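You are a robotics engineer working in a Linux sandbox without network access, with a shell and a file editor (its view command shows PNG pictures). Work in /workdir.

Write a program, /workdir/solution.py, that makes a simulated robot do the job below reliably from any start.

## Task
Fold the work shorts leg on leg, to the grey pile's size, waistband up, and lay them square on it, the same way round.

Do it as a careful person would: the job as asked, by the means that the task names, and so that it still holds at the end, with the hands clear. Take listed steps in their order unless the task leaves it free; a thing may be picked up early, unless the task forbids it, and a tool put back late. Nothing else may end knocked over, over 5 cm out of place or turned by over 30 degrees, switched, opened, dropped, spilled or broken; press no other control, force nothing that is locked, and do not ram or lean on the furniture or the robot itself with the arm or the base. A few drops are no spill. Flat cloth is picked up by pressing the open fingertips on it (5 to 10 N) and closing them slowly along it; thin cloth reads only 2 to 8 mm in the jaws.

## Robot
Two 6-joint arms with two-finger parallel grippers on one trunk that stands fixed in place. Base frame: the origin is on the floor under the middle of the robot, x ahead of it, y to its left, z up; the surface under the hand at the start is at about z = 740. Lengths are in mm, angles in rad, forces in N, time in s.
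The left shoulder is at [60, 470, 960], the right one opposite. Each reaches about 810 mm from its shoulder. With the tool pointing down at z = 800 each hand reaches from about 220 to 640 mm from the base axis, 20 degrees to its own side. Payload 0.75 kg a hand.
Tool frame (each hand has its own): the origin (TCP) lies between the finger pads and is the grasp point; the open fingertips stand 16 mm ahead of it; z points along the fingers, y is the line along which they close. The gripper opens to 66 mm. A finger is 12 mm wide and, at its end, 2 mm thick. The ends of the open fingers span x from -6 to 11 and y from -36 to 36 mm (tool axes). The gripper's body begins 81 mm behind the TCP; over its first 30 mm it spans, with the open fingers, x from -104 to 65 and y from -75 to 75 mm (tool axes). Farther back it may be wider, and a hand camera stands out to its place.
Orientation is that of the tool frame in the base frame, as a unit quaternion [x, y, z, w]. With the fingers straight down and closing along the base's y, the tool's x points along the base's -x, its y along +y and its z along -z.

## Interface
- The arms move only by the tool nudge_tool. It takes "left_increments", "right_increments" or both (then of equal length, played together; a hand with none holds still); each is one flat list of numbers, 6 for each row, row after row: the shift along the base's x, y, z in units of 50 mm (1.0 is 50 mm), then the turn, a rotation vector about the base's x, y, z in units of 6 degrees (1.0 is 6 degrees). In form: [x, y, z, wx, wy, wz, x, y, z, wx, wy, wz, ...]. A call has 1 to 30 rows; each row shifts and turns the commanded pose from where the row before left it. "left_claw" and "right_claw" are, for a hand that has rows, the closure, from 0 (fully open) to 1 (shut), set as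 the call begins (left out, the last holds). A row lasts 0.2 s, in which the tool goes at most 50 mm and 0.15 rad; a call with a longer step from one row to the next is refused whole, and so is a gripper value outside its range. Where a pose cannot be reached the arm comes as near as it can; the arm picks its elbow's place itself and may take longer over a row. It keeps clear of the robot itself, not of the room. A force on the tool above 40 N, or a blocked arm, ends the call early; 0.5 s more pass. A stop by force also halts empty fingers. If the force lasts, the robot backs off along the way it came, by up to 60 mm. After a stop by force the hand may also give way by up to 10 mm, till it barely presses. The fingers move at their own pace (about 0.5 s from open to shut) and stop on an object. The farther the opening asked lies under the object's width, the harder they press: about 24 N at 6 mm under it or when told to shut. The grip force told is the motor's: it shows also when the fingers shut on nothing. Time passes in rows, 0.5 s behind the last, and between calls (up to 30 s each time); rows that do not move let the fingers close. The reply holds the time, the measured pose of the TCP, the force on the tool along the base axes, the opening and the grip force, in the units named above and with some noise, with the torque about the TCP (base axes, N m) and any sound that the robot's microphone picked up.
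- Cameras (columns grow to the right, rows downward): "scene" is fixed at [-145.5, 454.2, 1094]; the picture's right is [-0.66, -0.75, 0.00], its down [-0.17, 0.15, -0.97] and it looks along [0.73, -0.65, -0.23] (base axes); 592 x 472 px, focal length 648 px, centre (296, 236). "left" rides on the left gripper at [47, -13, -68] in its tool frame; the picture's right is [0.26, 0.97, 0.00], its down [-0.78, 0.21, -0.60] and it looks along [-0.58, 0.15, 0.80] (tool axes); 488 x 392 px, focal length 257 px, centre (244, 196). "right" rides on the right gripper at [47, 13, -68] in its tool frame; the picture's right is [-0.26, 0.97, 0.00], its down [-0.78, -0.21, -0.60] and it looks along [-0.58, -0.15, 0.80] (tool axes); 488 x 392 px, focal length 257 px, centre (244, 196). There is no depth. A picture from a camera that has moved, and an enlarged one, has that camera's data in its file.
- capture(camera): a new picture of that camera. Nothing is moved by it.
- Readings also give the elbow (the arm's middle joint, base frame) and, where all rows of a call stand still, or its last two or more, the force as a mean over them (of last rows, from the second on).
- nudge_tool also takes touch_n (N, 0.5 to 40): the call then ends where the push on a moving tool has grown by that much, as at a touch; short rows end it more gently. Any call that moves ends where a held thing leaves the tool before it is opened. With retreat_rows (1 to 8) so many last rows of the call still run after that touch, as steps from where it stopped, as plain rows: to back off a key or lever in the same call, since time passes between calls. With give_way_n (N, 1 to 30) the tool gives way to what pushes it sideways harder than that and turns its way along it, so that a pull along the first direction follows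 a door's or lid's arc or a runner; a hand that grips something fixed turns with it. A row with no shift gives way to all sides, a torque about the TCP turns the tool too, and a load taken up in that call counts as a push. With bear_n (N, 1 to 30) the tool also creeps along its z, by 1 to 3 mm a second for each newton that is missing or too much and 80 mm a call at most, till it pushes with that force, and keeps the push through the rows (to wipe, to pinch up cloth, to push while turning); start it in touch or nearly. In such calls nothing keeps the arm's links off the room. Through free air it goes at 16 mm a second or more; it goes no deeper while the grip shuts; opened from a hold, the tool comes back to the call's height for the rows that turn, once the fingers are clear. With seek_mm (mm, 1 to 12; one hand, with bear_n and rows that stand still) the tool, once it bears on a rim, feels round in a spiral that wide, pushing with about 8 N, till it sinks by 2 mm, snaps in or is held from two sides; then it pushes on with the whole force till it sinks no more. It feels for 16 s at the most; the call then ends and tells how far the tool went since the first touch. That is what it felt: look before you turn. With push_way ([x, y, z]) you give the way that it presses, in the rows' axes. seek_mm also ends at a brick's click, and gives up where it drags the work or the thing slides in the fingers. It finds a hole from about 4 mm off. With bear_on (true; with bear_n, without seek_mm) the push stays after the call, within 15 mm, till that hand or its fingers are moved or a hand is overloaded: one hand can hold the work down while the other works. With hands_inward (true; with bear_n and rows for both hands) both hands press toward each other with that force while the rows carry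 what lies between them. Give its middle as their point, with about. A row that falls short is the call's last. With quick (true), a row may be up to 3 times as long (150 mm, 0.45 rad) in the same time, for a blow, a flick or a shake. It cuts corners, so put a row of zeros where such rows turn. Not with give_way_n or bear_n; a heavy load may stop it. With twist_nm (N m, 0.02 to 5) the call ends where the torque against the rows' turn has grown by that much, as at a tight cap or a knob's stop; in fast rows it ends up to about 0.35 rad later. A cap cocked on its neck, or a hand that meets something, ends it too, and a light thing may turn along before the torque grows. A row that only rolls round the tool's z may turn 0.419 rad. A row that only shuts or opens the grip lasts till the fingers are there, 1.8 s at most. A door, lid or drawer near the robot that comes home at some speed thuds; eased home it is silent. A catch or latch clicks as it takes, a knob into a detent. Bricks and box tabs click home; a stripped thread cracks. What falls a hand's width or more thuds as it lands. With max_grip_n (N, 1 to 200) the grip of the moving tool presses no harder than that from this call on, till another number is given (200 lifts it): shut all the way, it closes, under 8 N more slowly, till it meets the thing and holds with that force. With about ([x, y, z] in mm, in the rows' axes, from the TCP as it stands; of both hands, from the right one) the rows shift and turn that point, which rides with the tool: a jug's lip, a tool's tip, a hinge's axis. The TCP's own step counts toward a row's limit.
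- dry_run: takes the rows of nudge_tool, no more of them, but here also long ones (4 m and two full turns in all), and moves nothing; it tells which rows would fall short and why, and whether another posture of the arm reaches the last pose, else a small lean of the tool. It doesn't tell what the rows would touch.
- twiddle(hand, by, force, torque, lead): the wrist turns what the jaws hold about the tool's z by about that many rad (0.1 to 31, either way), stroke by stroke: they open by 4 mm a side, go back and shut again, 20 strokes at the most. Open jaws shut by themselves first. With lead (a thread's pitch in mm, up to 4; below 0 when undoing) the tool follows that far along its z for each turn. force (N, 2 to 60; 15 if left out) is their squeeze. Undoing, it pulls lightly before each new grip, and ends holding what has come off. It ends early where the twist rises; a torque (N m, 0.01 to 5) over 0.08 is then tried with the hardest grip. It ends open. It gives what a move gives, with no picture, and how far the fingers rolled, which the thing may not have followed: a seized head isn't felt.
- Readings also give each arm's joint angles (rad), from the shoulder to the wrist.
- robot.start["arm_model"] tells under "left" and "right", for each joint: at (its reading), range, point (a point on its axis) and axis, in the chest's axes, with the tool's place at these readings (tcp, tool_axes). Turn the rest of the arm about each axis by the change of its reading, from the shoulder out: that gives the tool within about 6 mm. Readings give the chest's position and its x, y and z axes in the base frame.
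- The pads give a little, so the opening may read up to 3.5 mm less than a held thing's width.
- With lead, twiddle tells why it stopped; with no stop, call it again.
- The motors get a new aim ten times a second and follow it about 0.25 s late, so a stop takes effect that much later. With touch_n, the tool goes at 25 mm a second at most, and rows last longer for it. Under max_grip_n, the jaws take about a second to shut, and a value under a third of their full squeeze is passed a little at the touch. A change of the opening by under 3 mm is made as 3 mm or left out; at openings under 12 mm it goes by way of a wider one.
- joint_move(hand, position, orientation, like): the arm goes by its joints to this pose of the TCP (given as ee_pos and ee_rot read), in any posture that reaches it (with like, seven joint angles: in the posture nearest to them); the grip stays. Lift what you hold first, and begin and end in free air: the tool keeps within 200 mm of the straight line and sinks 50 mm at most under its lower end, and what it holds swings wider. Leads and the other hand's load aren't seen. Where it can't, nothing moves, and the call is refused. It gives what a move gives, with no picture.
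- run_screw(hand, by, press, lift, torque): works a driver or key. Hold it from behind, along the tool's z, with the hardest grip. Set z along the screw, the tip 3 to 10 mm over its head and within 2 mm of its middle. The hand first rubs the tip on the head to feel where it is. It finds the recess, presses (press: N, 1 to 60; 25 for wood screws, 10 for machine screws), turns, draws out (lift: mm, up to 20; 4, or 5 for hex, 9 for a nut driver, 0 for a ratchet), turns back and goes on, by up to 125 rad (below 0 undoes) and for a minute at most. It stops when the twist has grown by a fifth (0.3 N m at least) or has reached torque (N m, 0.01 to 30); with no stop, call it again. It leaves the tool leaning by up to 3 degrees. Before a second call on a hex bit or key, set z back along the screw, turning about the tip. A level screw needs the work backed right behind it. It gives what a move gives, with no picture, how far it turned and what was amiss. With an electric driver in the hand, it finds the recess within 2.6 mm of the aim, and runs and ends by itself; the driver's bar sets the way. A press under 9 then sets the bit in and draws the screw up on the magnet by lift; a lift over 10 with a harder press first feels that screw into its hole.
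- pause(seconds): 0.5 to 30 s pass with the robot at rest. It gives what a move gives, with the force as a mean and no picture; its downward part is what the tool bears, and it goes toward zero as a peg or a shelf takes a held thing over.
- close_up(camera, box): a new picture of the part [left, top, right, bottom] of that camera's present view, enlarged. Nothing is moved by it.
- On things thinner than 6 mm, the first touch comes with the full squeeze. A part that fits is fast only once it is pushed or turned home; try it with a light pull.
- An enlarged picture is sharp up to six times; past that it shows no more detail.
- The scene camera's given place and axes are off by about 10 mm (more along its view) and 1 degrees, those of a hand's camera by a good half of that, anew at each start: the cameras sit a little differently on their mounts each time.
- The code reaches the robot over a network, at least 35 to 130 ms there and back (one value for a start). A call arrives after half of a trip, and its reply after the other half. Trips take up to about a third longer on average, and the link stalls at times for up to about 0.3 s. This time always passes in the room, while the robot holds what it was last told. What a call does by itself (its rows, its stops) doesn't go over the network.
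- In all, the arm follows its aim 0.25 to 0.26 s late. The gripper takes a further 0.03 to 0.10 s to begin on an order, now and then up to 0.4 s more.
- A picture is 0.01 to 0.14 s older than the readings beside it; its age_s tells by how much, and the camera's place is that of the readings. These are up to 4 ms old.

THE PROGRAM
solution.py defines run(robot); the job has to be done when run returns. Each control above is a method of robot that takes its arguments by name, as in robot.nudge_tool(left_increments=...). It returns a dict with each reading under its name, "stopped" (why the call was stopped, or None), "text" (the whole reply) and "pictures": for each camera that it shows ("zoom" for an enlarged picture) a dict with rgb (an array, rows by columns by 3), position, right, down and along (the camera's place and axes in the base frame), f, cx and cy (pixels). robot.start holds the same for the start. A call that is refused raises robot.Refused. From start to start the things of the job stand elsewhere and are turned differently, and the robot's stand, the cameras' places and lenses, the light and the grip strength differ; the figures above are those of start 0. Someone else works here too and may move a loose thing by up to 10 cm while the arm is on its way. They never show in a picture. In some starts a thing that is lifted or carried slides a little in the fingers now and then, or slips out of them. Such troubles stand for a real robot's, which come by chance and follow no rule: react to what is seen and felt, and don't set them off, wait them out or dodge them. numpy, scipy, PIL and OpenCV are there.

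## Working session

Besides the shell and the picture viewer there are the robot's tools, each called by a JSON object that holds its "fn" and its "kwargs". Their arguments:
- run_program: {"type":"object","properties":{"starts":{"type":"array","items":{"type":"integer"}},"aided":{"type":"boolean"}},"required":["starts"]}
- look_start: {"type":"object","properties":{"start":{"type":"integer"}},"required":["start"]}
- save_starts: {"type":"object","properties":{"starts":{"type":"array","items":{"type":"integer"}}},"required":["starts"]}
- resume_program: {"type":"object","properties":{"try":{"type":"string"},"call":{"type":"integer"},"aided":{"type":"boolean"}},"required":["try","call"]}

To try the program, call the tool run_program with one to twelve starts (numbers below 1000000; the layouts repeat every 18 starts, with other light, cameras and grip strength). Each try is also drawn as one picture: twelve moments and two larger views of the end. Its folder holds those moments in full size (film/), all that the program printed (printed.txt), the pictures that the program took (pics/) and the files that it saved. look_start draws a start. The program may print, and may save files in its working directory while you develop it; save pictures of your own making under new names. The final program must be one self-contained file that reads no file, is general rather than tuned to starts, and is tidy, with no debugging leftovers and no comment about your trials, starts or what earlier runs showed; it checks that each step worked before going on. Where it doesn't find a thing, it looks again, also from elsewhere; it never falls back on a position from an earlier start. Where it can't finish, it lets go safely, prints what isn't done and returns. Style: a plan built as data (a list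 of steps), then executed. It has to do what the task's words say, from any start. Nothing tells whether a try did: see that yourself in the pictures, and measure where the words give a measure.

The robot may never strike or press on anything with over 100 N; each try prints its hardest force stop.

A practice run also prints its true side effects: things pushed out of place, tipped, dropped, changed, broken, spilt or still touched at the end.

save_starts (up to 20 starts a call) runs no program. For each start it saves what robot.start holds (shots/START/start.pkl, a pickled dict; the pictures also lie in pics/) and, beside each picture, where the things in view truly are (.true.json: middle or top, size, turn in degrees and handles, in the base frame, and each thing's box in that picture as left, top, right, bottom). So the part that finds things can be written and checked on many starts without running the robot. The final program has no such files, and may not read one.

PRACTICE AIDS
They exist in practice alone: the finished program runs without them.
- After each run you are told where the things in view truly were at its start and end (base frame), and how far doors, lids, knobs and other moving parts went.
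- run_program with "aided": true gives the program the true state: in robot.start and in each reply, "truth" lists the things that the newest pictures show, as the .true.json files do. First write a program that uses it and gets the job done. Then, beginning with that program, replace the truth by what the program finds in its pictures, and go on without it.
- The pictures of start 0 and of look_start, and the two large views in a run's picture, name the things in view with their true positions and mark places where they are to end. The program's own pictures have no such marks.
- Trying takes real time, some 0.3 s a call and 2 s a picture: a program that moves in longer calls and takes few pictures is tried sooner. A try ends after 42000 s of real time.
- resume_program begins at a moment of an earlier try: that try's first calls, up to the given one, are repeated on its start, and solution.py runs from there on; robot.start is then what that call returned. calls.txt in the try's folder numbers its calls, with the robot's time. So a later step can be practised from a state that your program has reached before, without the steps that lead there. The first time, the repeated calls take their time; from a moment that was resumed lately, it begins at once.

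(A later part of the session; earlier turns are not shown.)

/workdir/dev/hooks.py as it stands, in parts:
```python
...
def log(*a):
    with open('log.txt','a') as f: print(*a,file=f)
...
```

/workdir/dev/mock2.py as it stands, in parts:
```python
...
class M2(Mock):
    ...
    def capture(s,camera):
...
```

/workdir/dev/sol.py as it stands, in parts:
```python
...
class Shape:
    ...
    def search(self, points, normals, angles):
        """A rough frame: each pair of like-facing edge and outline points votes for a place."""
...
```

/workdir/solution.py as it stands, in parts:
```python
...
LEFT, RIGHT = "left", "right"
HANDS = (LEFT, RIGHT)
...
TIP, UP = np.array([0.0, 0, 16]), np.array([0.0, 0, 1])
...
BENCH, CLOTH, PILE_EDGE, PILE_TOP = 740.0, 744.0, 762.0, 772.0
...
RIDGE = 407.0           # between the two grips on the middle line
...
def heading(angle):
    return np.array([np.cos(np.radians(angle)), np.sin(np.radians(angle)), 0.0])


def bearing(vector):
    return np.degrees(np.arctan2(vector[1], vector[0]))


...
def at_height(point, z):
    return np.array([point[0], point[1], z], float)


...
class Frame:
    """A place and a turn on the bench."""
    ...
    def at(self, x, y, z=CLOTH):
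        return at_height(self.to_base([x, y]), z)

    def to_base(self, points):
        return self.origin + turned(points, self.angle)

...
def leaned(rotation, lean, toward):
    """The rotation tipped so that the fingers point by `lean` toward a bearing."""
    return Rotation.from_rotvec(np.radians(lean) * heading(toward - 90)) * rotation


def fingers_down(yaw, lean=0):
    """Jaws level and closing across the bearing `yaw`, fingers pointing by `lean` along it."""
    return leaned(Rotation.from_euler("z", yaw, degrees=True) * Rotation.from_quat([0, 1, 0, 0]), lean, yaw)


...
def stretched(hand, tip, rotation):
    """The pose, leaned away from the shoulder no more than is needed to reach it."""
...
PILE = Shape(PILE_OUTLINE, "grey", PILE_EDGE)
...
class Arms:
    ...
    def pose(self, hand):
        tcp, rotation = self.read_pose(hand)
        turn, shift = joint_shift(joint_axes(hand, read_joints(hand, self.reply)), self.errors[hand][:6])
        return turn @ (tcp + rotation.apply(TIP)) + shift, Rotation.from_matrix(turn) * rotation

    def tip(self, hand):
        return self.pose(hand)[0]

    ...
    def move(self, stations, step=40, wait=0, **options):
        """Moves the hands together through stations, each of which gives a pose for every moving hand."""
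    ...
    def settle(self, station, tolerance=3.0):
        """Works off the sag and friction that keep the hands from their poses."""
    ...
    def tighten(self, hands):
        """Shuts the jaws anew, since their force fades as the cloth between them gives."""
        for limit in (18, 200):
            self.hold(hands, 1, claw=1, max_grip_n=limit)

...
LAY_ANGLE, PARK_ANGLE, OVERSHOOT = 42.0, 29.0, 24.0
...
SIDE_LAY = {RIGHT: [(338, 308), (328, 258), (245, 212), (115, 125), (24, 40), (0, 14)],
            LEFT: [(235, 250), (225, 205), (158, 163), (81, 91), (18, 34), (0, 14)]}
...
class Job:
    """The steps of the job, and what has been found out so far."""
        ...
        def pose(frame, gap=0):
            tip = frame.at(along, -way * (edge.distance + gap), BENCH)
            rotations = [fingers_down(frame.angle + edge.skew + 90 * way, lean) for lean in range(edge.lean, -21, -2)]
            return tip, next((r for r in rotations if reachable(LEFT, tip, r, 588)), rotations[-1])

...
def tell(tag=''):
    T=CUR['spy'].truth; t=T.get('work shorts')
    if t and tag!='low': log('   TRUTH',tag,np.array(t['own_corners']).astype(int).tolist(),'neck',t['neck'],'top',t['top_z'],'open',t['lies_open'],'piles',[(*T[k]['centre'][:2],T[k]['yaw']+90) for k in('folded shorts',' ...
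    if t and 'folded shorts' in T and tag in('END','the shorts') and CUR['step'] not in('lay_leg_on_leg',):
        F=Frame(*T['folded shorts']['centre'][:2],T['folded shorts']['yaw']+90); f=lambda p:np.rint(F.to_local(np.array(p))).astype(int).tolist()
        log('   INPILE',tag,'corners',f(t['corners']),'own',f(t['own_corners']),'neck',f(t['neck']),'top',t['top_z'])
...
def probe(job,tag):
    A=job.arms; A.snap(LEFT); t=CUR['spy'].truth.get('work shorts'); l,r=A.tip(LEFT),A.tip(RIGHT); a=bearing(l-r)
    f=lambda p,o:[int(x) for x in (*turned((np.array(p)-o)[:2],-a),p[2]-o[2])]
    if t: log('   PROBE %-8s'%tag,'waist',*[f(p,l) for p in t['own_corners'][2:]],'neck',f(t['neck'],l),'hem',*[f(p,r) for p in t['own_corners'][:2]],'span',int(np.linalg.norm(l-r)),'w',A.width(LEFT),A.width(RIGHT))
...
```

View /workdir/tmp/m1.png

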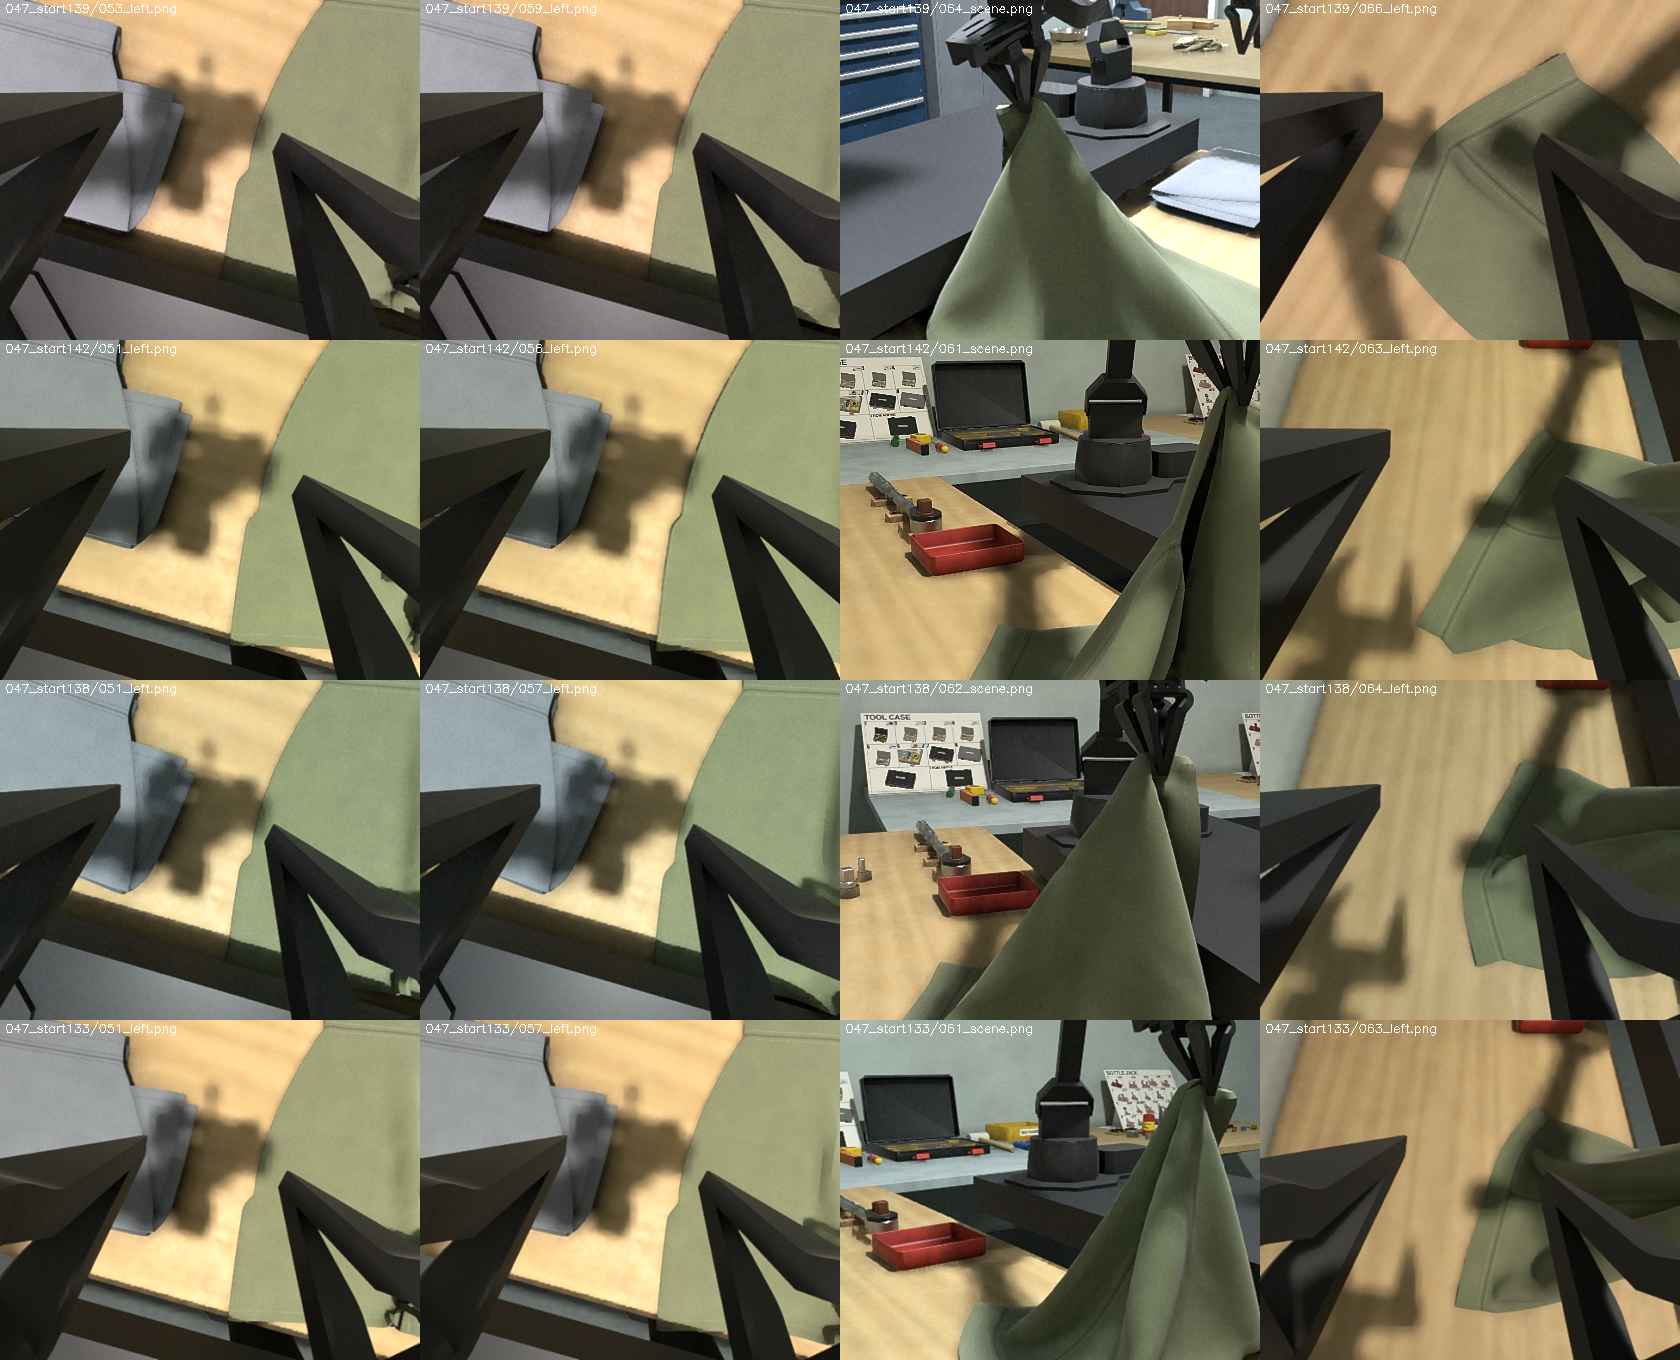

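```bash
cd /workdir; cat > tmp/hp.py <<'E'
import re,sys,glob
for d in sys.argv[1:]:
    try: t=open(d+'/log.txt').read()
    except: continue
    m=re.search(r'STEP 3 .*?(?=STEP 4|FAIL|\Z)',t,re.S)
    if not m: continue
    s=m.group(0)
    P=re.findall(r'PICKED \[([\d.]+)\]',s); E=re.findall(r'EDGE .*\) ([\d.]+|None)',s)
    sh=[round(float(a)-float(b),1) if 'None' not in (a,b) else None for a,b in zip(E[::2],E[1::2])]
    want=re.findall(r'settled r want \[\s*([-\d.]+)\s+([-\d.]+)',s)
    cl=re.findall(r'right_claw=1,bear_n=\d+,max_grip_n=19 r \[\s*([-\d.]+)\s+([-\d.]+)\s+([-\d.]+)\s*\] F=.*? w=([\d.]+) g=([\d.]+) roll=([-\d.]+) M=([-\d.]+)',s)
    H=re.search(r'PROBE hang.*hem (\[.*?\]) (\[.*?\]) span (\d+) w ([\d.]+) ([\d.]+)',t)
    slid=re.search(r'STEP 2 .*?STEP 3',t,re.S)
    print(d[5:],'w',P,'sh',sh,'e0',[e[:5] for e in E[::2]],'dy',[round(float(c[1])-float(w[1]),1) for c,w in zip(cl,want)],'w0',[c[3] for c in cl],*( [H.group(2),H.group(3),H.group(5),'LOST' if eval(H.group(2))[0]>20 else 'LOSTR' if eval(H.group(1))[0]>20 else ''] if H else []))
E
python3 tmp/hp.py runs/03[0-9]_* runs/04[0-7]_* | cut -c1-170
```

```text
032_start20 w [] sh [] e0 [] dy [] w0 []
032_start23 w [] sh [] e0 [] dy [] w0 [] [-67, -37, -240] 407 4.1 
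032_start24 w [] sh [] e0 [] dy [] w0 [] [-80, 14, -247] 409 3.4 
032_start25 w [] sh [] e0 [] dy [] w0 [] [-70, 43, -248] 412 6.2 
032_start26 w [] sh [] e0 [] dy [] w0 [] [-89, 0, -246] 415 4.0 
032_start27 w [] sh [] e0 [] dy [] w0 [] [-79, -22, -245] 406 5.4 
032_start28 w [] sh [] e0 [] dy [] w0 [] [-78, -17, -242] 406 3.4 
032_start29 w [] sh [] e0 [] dy [] w0 [] [-69, 58, -249] 407 6.9 
032_start30 w [] sh [] e0 [] dy [] w0 [] [-88, 7, -243] 414 4.6 
032_start31 w [] sh [] e0 [] dy [] w0 [] [-86, -11, -248] 410 4.4 
032_start34 w [] sh [] e0 [] dy [] w0 [] [-89, -4, -242] 417 3.6 
032_start35 w [] sh [] e0 [] dy [] w0 [] [30, 159, -302] 407 3.8 LOST
036_start36 w [] sh [] e0 [] dy [] w0 [] [-90, 49, -240] 400 3.7 
036_start37 w [] sh [] e0 [] dy [] w0 [] [-93, 0, -240] 400 3.4 
036_start38 w [] sh [] e0 [] dy [] w0 [] [-88, 3, -239] 398 3.4 
036_start39 w [] sh [] e0 [] dy [] w0 [] [-71, 40, -245] 403 3.4 
036_start40 w [] sh [] e0 [] dy [] w0 [] [-89, 11, -238] 400 3.3 
036_start42 w [] sh [] e0 [] dy [] w0 [] [160, 142, -304] 401 3.8 LOST
036_start43 w [] sh [] e0 [] dy [] w0 [] [-84, -7, -242] 400 3.4 
036_start44 w [] sh [] e0 [] dy [] w0 [] [-36, 55, -252] 402 5.1 
036_start48 w [] sh [] e0 [] dy [] w0 [] [-87, 0, -243] 403 3.4 
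036_start50 w [] sh [] e0 [] dy [] w0 [] [-78, -21, -244] 403 6.2 
036_start52 w [] sh [] e0 [] dy [] w0 []
036_start53 w [] sh [] e0 [] dy [] w0 [] [-67, 47, -245] 401 3.4 
038_start42 w [] sh [] e0 [] dy [] w0 []
039_start42 w [] sh [] e0 [] dy [11.6] w0 ['7.5', '7.2', '7.0']
040_start54 w [] sh [] e0 [] dy [2.7] w0 ['2.5'] [151, 167, -303] 404 2.3 LOST
040_start55 w [] sh [] e0 [] dy [7.7] w0 ['3.5'] [-62, 54, -248] 401 3.5 
040_start56 w [] sh [] e0 [] dy [4.7] w0 ['10.2'] [-74, 25, -247] 401 3.6 
040_start58 w [] sh [] e0 [] dy [8.2] w0 ['3.8'] [-73, -20, -257] 405 3.1 
040_start59 w [] sh [] e0 [] dy [6.2] w0 ['9.9'] [-38, 45, -256] 404 7.0 
040_start60 w [] sh [] e0 [] dy [11.2] w0 ['3.6'] [-83, 44, -258] 406 3.6 
040_start62 w [] sh [] e0 [] dy [6.8] w0 ['3.8'] [-38, 74, -246] 403 3.5 
040_start63 w [] sh [] e0 [] dy [4.8] w0 ['7.4'] [115, 149, -302] 399 2.4 LOST
040_start66 w [] sh [] e0 [] dy [5.7] w0 ['4.1'] [-50, 39, -249] 403 3.6 
040_start69 w [] sh [] e0 [] dy [13.5] w0 ['6.2'] [-59, 3, -254] 399 5.3 
040_start70 w [] sh [] e0 [] dy [6.1] w0 ['8.7'] [129, 147, -304] 399 2.3 LOST
040_start71 w [] sh [] e0 [] dy [6.3] w0 ['8.1']
041_start72 w [] sh [] e0 [] dy [7.4] w0 ['3.5']
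041_start73 w [] sh [] e0 [] dy [6.9] w0 ['3.9']
041_start75 w [] sh [] e0 [] dy [13.1] w0 ['6.6']
041_start76 w [] sh [] e0 [] dy [10.2] w0 ['6.9']
041_start77 w [] sh [] e0 [] dy [6.3] w0 ['9.9']
041_start78 w [] sh [] e0 [] dy [8.7, 10.6] w0 ['3.2', '7.9']
041_start79 w [] sh [] e0 [] dy [6.5] w0 ['4.0']
041_start81 w [] sh [] e0 [] dy [6.9] w0 ['11.1']
041_start84 w [] sh [] e0 [] dy [7.1] w0 ['3.8']
041_start86 w [] sh [] e0 [] dy [9.9] w0 ['3.6']
041_start88 w [] sh [] e0 [] dy [7.2] w0 ['4.0']
041_start89 w [] sh [] e0 [] dy [10.1] w0 ['11.6']
042_start100 w [] sh [] e0 [] dy [] w0 []
042_start101 w ['3.7'] sh [11.2] e0 ['228.5'] dy [5.6] w0 ['3.7'] [-40, 59, -251] 402 3.7 
042_start103 w ['3.1'] sh [10.9] e0 ['227.4'] dy [6.0] w0 ['3.4'] [-84, 14, -247] 404 3.1 
042_start106 w ['3.4'] sh [11.1] e0 ['225.4'] dy [4.7] w0 ['9.5'] [-61, 42, -245] 401 3.4 
042_start90 w ['3.4'] sh [11.2] e0 ['229.7'] dy [7.5] w0 ['3.7'] [-90, -21, -248] 405 3.6 
042_start91 w [] sh [] e0 [] dy [] w0 []
042_start93 w [] sh [] e0 [] dy [] w0 []
042_start94 w ['3.7'] sh [13.0] e0 ['230.7'] dy [7.9] w0 ['12.1'] [-71, -39, -243] 399 3.5 
042_start96 w [] sh [] e0 [] dy [] w0 []
042_start97 w ['3.4'] sh [10.3] e0 ['230.7'] dy [3.6] w0 ['9.0'] [-84, 11, -250] 395 3.4 
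042_start99 w ['3.6'] sh [9.4] e0 ['223.0'] dy [4.0] w0 ['3.8'] [-72, 35, -243] 402 3.6 
046_start109 w ['3.4'] sh [11.0] e0 ['228.7'] dy [5.9] w0 ['9.1'] [-74, 61, -240] 399 3.4 
046_start110 w ['6.3'] sh [11.0] e0 ['228.1'] dy [6.2] w0 ['6.5'] [-89, 9, -241] 402 5.2 
046_start111 w ['3.6'] sh [14.6] e0 ['230.8'] dy [8.3] w0 ['12.1'] [-45, 25, -253] 401 3.6 
046_start112 w ['3.6'] sh [11.4] e0 ['228.7'] dy [6.2] w0 ['8.6'] [-51, 47, -253] 403 3.6 
046_start114 w ['3.5'] sh [11.9] e0 ['232.2'] dy [9.6] w0 ['3.8'] [-84, 43, -248] 402 3.8 
046_start116 w ['3.6'] sh [9.5] e0 ['226.4'] dy [7.3] w0 ['3.7'] [-87, 35, -244] 402 3.6 
046_start118 w ['3.4'] sh [12.3] e0 ['232.0'] dy [10.6] w0 ['9.5'] [-83, 24, -243] 401 3.4 
046_start120 w ['3.6'] sh [9.4] e0 ['224.3'] dy [6.3] w0 ['3.9'] [-53, 31, -251] 399 3.4 
046_start121 w ['3.2'] sh [9.0] e0 ['228.2'] dy [8.7] w0 ['3.6'] [-92, -14, -240] 404 3.2 
046_start122 w ['6.5'] sh [11.6] e0 ['226.8'] dy [5.9] w0 ['11.4'] [-82, -24, -239] 403 5.7 
046_start123 w ['3.5'] sh [9.1] e0 ['228.6'] dy [6.1] w0 ['4.0'] [-91, 3, -243] 406 3.5 
046_start125 w ['4.4', '3.7'] sh [3.5, 12.5] e0 ['231.5', '230.2'] dy [5.6, 8.3] w0 ['6.1', '7.8'] [-72, 40, -243] 401 3.4 
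047_start126 w ['3.4', '3.5'] sh [3.2, 5.6] e0 ['230.9', '226.9'] dy [5.3, 7.6] w0 ['10.3', '8.6'] [-97, 16, -253] 400 3.5 
047_start127 w ['3.6'] sh [9.4] e0 ['227.9'] dy [6.4] w0 ['3.7'] [-95, -12, -242] 401 3.4 
047_start130 w ['7.5'] sh [13.9] e0 ['228.4'] dy [7.3] w0 ['11.7'] [-50, 54, -247] 401 6.2 
047_start131 w ['8.2'] sh [13.1] e0 ['233.3'] dy [7.3] w0 ['11.5'] [-84, -11, -245] 403 6.0 
047_start132 w ['3.5'] sh [10.5] e0 ['231.1'] dy [9.5] w0 ['3.8'] [-77, 52, -249] 402 3.5 
047_start133 w ['8.3'] sh [10.4] e0 ['227.5'] dy [6.2] w0 ['11.2'] [-84, -21, -244] 402 6.1 
047_start134 w ['3.5'] sh [12.4] e0 ['227.0'] dy [7.0] w0 ['3.8'] [-33, 49, -253] 404 3.5 
047_start135 w ['4.2', '5.1'] sh [-0.0, 12.4] e0 ['234.7', '199.7'] dy [3.1, 2.1] w0 ['5.1', '9.0'] [-59, 57, -218] 399 4.8 
047_start137 w ['3.4'] sh [10.8] e0 ['230.1'] dy [6.7] w0 ['3.8'] [-91, 10, -249] 405 3.4 
047_start138 w ['3.8'] sh [8.9] e0 ['223.3'] dy [6.1] w0 ['4.1'] [-44, 25, -251] 402 3.6 
047_start139 w ['4.3'] sh [7.6] e0 ['231.5'] dy [7.8] w0 ['5.8'] [117, 100, -299] 396 4.3 LOST
047_start142 w ['7.4'] sh [7.9] e0 ['227.0'] dy [4.2] w0 ['10.1'] [165, 162, -303] 403 2.5 LOST
```

```bash
cd /workdir; cat tmp/res.sh tmp/mk.sh; cat > tmp/e_probe.py <<'E'
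def lay_leg_on_leg(self):
    arms = self.arms
    pile = self.pile.to_base(PILE.points)
    for angle in LAY_ANGLE - np.arange(5):
        line = Frame(249, -22 + 0.3 * self.shorts.origin[1], angle + 7)
        if np.linalg.norm(pile - line.to_base([RIDGE, 0]), axis=1).min() > 55:
            break
    travel = heading(angle + 104)
    ends = {RIGHT: line.at(0, 0, BENCH), LEFT: line.at(RIDGE, 0, BENCH)}
    def station(number):
        tips = {hand: ends[hand] - travel * SIDE_LAY[hand][number][0] + UP * SIDE_LAY[hand][number][1] for hand in HANDS}
        return {RIGHT: stretched(RIGHT, tips[RIGHT], fingers_down(line.angle, -3 * number)),
                LEFT: stretched(LEFT, tips[LEFT], leaned(fingers_down(line.angle - 10), 30, bearing(-travel)))}
    neck, hanging = arms.tip(LEFT), station(0)
    raised = {LEFT: stretched(LEFT, at_height(neck, 980), fingers_down(8)),
              RIGHT: stretched(RIGHT, (260, neck[1] - 170, 1045), fingers_down(20))}
    waist_high = {hand: stretched(hand, hanging[hand][0] + offset, hanging[hand][1])
                  for hand, offset in ((LEFT, [0, 0, 135] - 30 * line.ahead), (RIGHT, [0, 0, -20] - 20 * line.ahead))}
    def pr(tag):
        arms.robot.capture(camera='scene'); tell(tag)
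    def part(a,b,s): return {h:(a[h][0]+(b[h][0]-a[h][0])*s, Rotation.from_rotvec((b[h][1]*a[h][1].inv()).as_rotvec()*s)*a[h][1]) for h in HANDS}
    now={h:arms.pose(h) for h in HANDS}
    for s in (.33,.66,1): arms.move([part(now,raised,s)],step=22); pr('A%.2f'%s)
    for s in (.25,.5,.75,.9,1): arms.move([part(raised,waist_high,s)],step=22); pr('B%.2f'%s)
    arms.tighten(HANDS); pr('T')
    for s in (.5,1): arms.move([part(waist_high,hanging,s)],step=22); pr('C%.2f'%s)
    arms.settle(hanging, 8); pr('S')
    probe(self,'hang')
Job.lay_leg_on_leg=lay_leg_on_leg
STOP='lay_leg_on_leg'
E
tmp/res.sh runs/047_start139 6 "$(cat tmp/e_probe.py)"; tail -c 300 solution.py
```

```text
#!/bin/sh
# res.sh RUNDIR STEP [extra python]: build a solution that resumes at that step
cd /workdir; echo "RESUME='$(base64 -w0 runs/$1/state$2.pkl)'" > tmp/var.py; echo "$3" >> tmp/var.py; tmp/mk.sh tmp/var.py; grep "STEP $2 " runs/$1/log.txt
#!/bin/sh
cd /workdir; cat dev/sol.py dev/hooks.py $1 > solution.py
,1): arms.move([part(raised,waist_high,s)],step=22); pr('B%.2f'%s)
    arms.tighten(HANDS); pr('T')
    for s in (.5,1): arms.move([part(waist_high,hanging,s)],step=22); pr('C%.2f'%s)
    arms.settle(hanging, 8); pr('S')
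    probe(self,'hang')
Job.lay_leg_on_leg=lay_leg_on_leg
STOP='lay_leg_on_leg'base64: runs/runs/047_start139/state6.pkl: No such file or directory
grep: runs/runs/047_start139/log.txt: No such file or directory
```

```bash
cd /workdir; tmp/res.sh 047_start139 6 "$(cat tmp/e_probe.py)"; python3 -c "import ast;ast.parse(open('solution.py').read())"
```

```text
STEP 6 lay_leg_on_leg after call 70
```

{"fn": "resume_program", "kwargs": {"try": "047_start139", "call": 70, "aided": true}}

```text
start 139: the program ran to its end; ended at 126 s after 29 calls; force stops 0; side effects: shorts is still touched; picture: runs/048_start139/film.png
truly, at the start (base frame, mm): work shorts middle [423.0, 0.0, 743.0], its own corners (two of the hem, then the upper outer ends) [[185.0, -317.0, 746.0], [185.0, 317.0, 746.0], [665.0, 198.0, 747.0], [664.0, -195.0, 750.0]], the middle of its top edge [665.0, 0.0, 743.0], 100% lying open; scrap tray middle [280.0, -420.0, 756.0], turned -90.0 degrees
truly, at the end (base frame, mm): work shorts middle [611.0, -18.0, 884.0], its own corners (two of the hem, then the upper outer ends) [[468.0, -219.0, 801.0], [495.0, -64.0, 745.0], [733.0, 163.0, 815.0], [721.0, 126.0, 820.0]], the middle of its top edge [725.0, 168.0, 999.0], 17% lying open
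```

```bash
cd /workdir; cut -c1-170 $(ls -d runs/* | tail -1)/log.txt | sed 's/ neck.*//'; tmp/res.sh 047_start142 6 "$(cat tmp/e_probe.py)"
```

```text
START 8 None
STEP 6 lay_leg_on_leg after call 0
#1 t=106 n  l [535.9 -27.  851.7] F=[ 3. -4. -2.] w=4.7 g=33.5 r [259.6 -44.7 997.9] F=[ 2.  5. -0.] w=4.3 g=32.5 
   TRUTH A0.33 [[268, 13, 748], [155, -66, 750], [559, 95, 744], [522, -126, 748]]
#3 t=107 n  l [532.9 -23.8 909.2] F=[ 0. -1. -2.] w=4.7 g=33.3 r [ 259.  -119.5 1028.3] F=[ 2.  3. -2.] w=4.3 g=33.3 
   TRUTH A0.66 [[257, -82, 774], [183, -202, 779], [550, 30, 741], [538, -40, 741]]
#5 t=109 n  l [534.2 -27.1 978.2] F=[ 1. -1. -4.] w=4.7 g=32.6 r [ 259.5 -192.7 1048.4] F=[ 2.  4. -0.] w=4.3 g=33.2 
   TRUTH A1.00 [[273, -165, 793], [185, -265, 793], [556, -3, 804], [542, -31, 810]]
#7 t=110 n  l [ 576.3   15.7 1023.4] F=[ 7. -5.  0.] w=4.7 g=33.0 r [ 320.3 -206.2 1042.1] F=[-1. -2. -2.] w=4.3 g=33.1 
   TRUTH B0.25 [[348, -177, 787], [276, -257, 775], [613, 35, 852], [597, 8, 857]]
#9 t=112 n  l [ 612.    50.7 1049.4] F=[ 6. -4.  0.] w=4.7 g=32.9 r [ 387.1 -209.5 1036.4] F=[-3. -2. -2.] w=4.3 g=32.7 
   TRUTH B0.50 [[347, -247, 791], [392, -138, 741], [672, 44, 887], [645, 32, 887]]
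#11 t=114 n  l [ 650.5   89.6 1082.3] F=[ 1. -2. -2.] w=4.7 g=33.0 r [ 452.7 -216.9 1031.3] F=[-4. -1. -1.] w=4.3 g=32.9 
   TRUTH B0.75 [[444, -238, 778], [422, -114, 742], [715, 80, 922], [682, 72, 919]]
#13 t=115 n  l [ 670.3  105.5 1116.4] F=[-1. -2. -4.] w=4.7 g=33.0 r [ 489.2 -216.9 1030.8] F=[-4.  0. -2.] w=4.3 g=33.2 
   TRUTH B0.90 [[506, -223, 775], [459, -73, 743], [743, 97, 960], [711, 89, 956]]
#15 t=116 n  l [ 679.4  114.9 1140.4] F=[-7. -2. -4.] w=4.7 g=33.3 r [ 514.7 -217.1 1028.8] F=[-3.  2. -0.] w=4.3 g=33.1 
   TRUTH B1.00 [[529, -203, 772], [497, -67, 742], [757, 111, 985], [726, 101, 981]]
#17 t=118 n left_claw=1,max_grip_n=18 l [ 680.9  116.5 1140.3] F=[-7. -3. -5.] w=5.0 g=17.8 r [ 514.9 -217.3 1028.9] F=[-2.  2. -2.] w=5.0 g=20.0 
#18 t=119 n left_claw=1,max_grip_n=200 l [ 680.9  116.6 1140.3] F=[-4. -4. -3.] w=4.7 g=32.9 r [ 514.9 -217.3 1028.9] F=[-2.  2. -1.] w=4.3 g=33.6 
   TRUTH T [[535, -205, 772], [498, -67, 742], [754, 124, 983], [725, 110, 980]]
#20 t=120 n  l [ 696.5  131.7 1067.3] F=[-2. -6.  0.] w=4.7 g=33.1 r [ 521.4 -215.7 1036.8] F=[-2.  3. -3.] w=4.3 g=32.9 
   TRUTH C0.50 [[502, -236, 784], [495, -64, 744], [752, 155, 903], [732, 126, 904]]
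#22 t=122 n  l [702.6 138.1 991.7] F=[-4. -7.  0.] w=4.7 g=33.1 r [ 528.8 -210.1 1046.2] F=[-3.  4. -5.] w=4.3 g=33.3 
   TRUTH C1.00 [[477, -230, 799], [495, -64, 745], [730, 167, 819], [715, 127, 824]]
#24 t=123 n  l [706.2 141.4 986.9] F=[-10.  -7.   0.] w=5.0 g=33.1 
#25 t=124 n  l [708.  143.7 987.7] F=[-6. -9.  1.] w=5.0 g=33.4 
#26 t=125 n  l [708.8 145.1 987. ] F=[ -0. -14.   3.] w=5.0 g=32.8 r [ 526.4 -203.5 1047.2] F=[-0.  8. -6.] w=4.3 g=33.3 
#27 t=126 n  l [702.5 134.  986.8] F=[-5.  0. -2.] w=4.7 g=32.4 r [ 524.7 -199.8 1047.2] F=[3. 2. 0.] w=4.0 g=33.3 stopped in row 1 (left hand): the arm was blocked; the 
   settled r want [ 529.2 -211.1 1048. ] err [-4.5 11.3 -0.8] [0.4 0.4 1.1] l want [710.8 153.6 990. ] err [ -8.3 -19.6  -3.2] [-0.1  0.3 -1.6]
   TRUTH S [[463, -225, 803], [495, -64, 745], [742, 151, 817], [723, 122, 820]]
   PROBE hang     waist [38, -18, -170] [0, -22, -165]
STEP 6 lay_leg_on_leg after call 66
```

{"fn": "resume_program", "kwargs": {"try": "047_start142", "call": 66, "aided": true}}

```text
start 142: the program ran to its end; ended at 113 s after 27 calls; force stops 0; side effects: shorts is still touched; picture: runs/049_start142/film.png
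truly, at the start (base frame, mm): work shorts middle [473.0, -50.0, 743.0], its own corners (two of the hem, then the upper outer ends) [[235.0, -367.0, 746.0], [235.0, 267.0, 746.0], [715.0, 148.0, 747.0], [714.0, -245.0, 750.0]], the middle of its top edge [715.0, -50.0, 743.0], 100% lying open; scrap tray middle [330.0, -470.0, 756.0], turned -90.0 degrees; worn gear middle [355.0, -610.0, 782.0], turned -90.0 degrees; ratchet cover middle [355.0, -623.0, 780.0], turned -90.0 degrees; folded shorts middle [422.0, 450.0, 764.0], turned -87.0 degrees; new gear middle [550.0, -580.0, 765.0], turned -70.0 degrees; folded shorts middle [416.0, 455.0, 748.0], turned -90.0 degrees
truly, at the end (base frame, mm): work shorts middle [620.0, -46.0, 892.0], its own corners (two of the hem, then the upper outer ends) [[461.0, -244.0, 802.0], [444.0, -56.0, 742.0], [738.0, 151.0, 805.0], [749.0, 110.0, 837.0]], the middle of its top edge [727.0, 157.0, 1000.0], 20% lying open; scrap tray middle [330.0, -470.0, 756.0], turned -90.0 degrees
```

```bash
cd /workdir; cut -c1-170 $(ls -d runs/* | tail -1)/log.txt | sed 's/ neck.*//'
```

```text
START 8 None
STEP 6 lay_leg_on_leg after call 0
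#1 t=95 n  l [472.2 -42.3 847.5] F=[ 4. -5. -2.] w=5.1 g=29.9 r [ 259.7  -49.2 1014.5] F=[ 3.  5. -1.] w=7.4 g=22.2 
   TRUTH A0.33 [[243, 61, 779], [181, 161, 741], [591, 15, 745], [463, -158, 747]]
#3 t=97 n  l [470.2 -41.5 910. ] F=[ 2. -3. -3.] w=5.1 g=30.1 r [ 259.  -133.9 1037.4] F=[ 2.  5. -0.] w=7.4 g=21.7 
   TRUTH A0.66 [[183, -85, 798], [162, 117, 736], [552, -39, 744], [516, -78, 755]]
#5 t=98 n  l [474.9 -41.9 979.1] F=[ 1. -2. -4.] w=5.1 g=30.0 r [ 260.3 -206.6 1044.4] F=[ 3.  3. -0.] w=7.2 g=21.4 
   TRUTH A1.00 [[177, -148, 809], [164, -17, 662], [543, -43, 801], [533, -65, 826]]
#7 t=100 n  l [ 528.9   -5.1 1019.8] F=[ 6. -6.  1.] w=4.9 g=29.9 r [ 318.1 -225.7 1043.5] F=[-2. -2. -2.] w=7.2 g=21.9 
   TRUTH B0.25 [[245, -209, 800], [159, -14, 736], [612, 12, 849], [604, -12, 874]]
#9 t=101 n  l [ 581.8   36.1 1051.4] F=[ 6. -6.  0.] w=4.9 g=30.2 r [ 387.  -227.6 1037.1] F=[-3. -2. -2.] w=7.2 g=21.7 
   TRUTH B0.50 [[338, -271, 792], [243, -19, 742], [671, 58, 884], [664, 37, 911]]
#11 t=103 n  l [ 635.7   72.4 1092.9] F=[-3.  1. -3.] w=4.9 g=30.4 r [ 449.8 -233.8 1030.8] F=[-4. -3. -2.] w=7.2 g=21.3 
   TRUTH B0.75 [[445, -258, 775], [346, -20, 742], [736, 106, 936], [723, 80, 957]]
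#13 t=104 n  l [ 669.1   89.2 1117.9] F=[-6.  2. -4.] w=4.9 g=29.6 r [ 488.  -240.2 1031.3] F=[-4. -1. -3.] w=7.2 g=22.1 
   TRUTH B0.90 [[519, -254, 774], [429, -47, 742], [752, 167, 967], [744, 121, 980]]
#15 t=105 n  l [ 689.2   98.8 1124.4] F=[-7.  1. -4.] w=4.9 g=30.5 r [ 510.9 -242.  1027.5] F=[-5. -0. -3.] w=7.2 g=21.9 
   TRUTH B1.00 [[535, -237, 769], [442, -55, 742], [752, 185, 968], [759, 135, 986]]
#17 t=106 n left_claw=1,max_grip_n=18 l [ 690.3   98.9 1125.4] F=[-5.  0. -3.] w=5.1 g=18.9 r [ 511.2 -241.9 1027.7] F=[-4.  0. -3.] w=7.2 g=21.2 
#18 t=108 n left_claw=1,max_grip_n=200 l [ 690.6   99.  1125.4] F=[-8.  1. -4.] w=4.9 g=30.1 r [ 511.3 -241.9 1027.8] F=[-4. -2. -2.] w=7.2 g=22.0 
   TRUTH T [[530, -234, 769], [444, -57, 742], [751, 188, 969], [758, 137, 986]]
#20 t=109 n  l [ 698.8  110.7 1069.1] F=[-1. -2. -0.] w=4.9 g=29.9 r [ 519.  -238.6 1036. ] F=[-5. -1. -4.] w=7.2 g=21.6 
   TRUTH C0.50 [[510, -264, 781], [444, -56, 742], [750, 179, 898], [753, 132, 920]]
#22 t=111 n  l [704.9 118.3 984.3] F=[-8. -1. -1.] w=4.9 g=29.7 r [ 524.7 -228.3 1045.9] F=[-4.  1. -4.] w=7.2 g=21.8 
   TRUTH C1.00 [[456, -237, 803], [444, -56, 742], [731, 145, 798], [743, 105, 831]]
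#24 t=112 n  l [709.8 121.1 990.7] F=[-8. -3. -0.] w=4.9 g=30.3 
#25 t=113 n  l [711.3 123.1 990.4] F=[-7. -5.  1.] w=4.9 g=30.1 
   settled r want [ 525.9 -231.3 1048. ] err [-2.   6.1 -1.9] [0.3 0.1 0.5] l want [713.8 130.3 990. ] err [-2.5 -7.1  0.4] [-0.   0.1 -0.9]
   TRUTH S [[464, -250, 802], [444, -56, 742], [738, 150, 805], [749, 110, 837]]
   PROBE hang     waist [37, -10, -185] [6, -39, -153]
```

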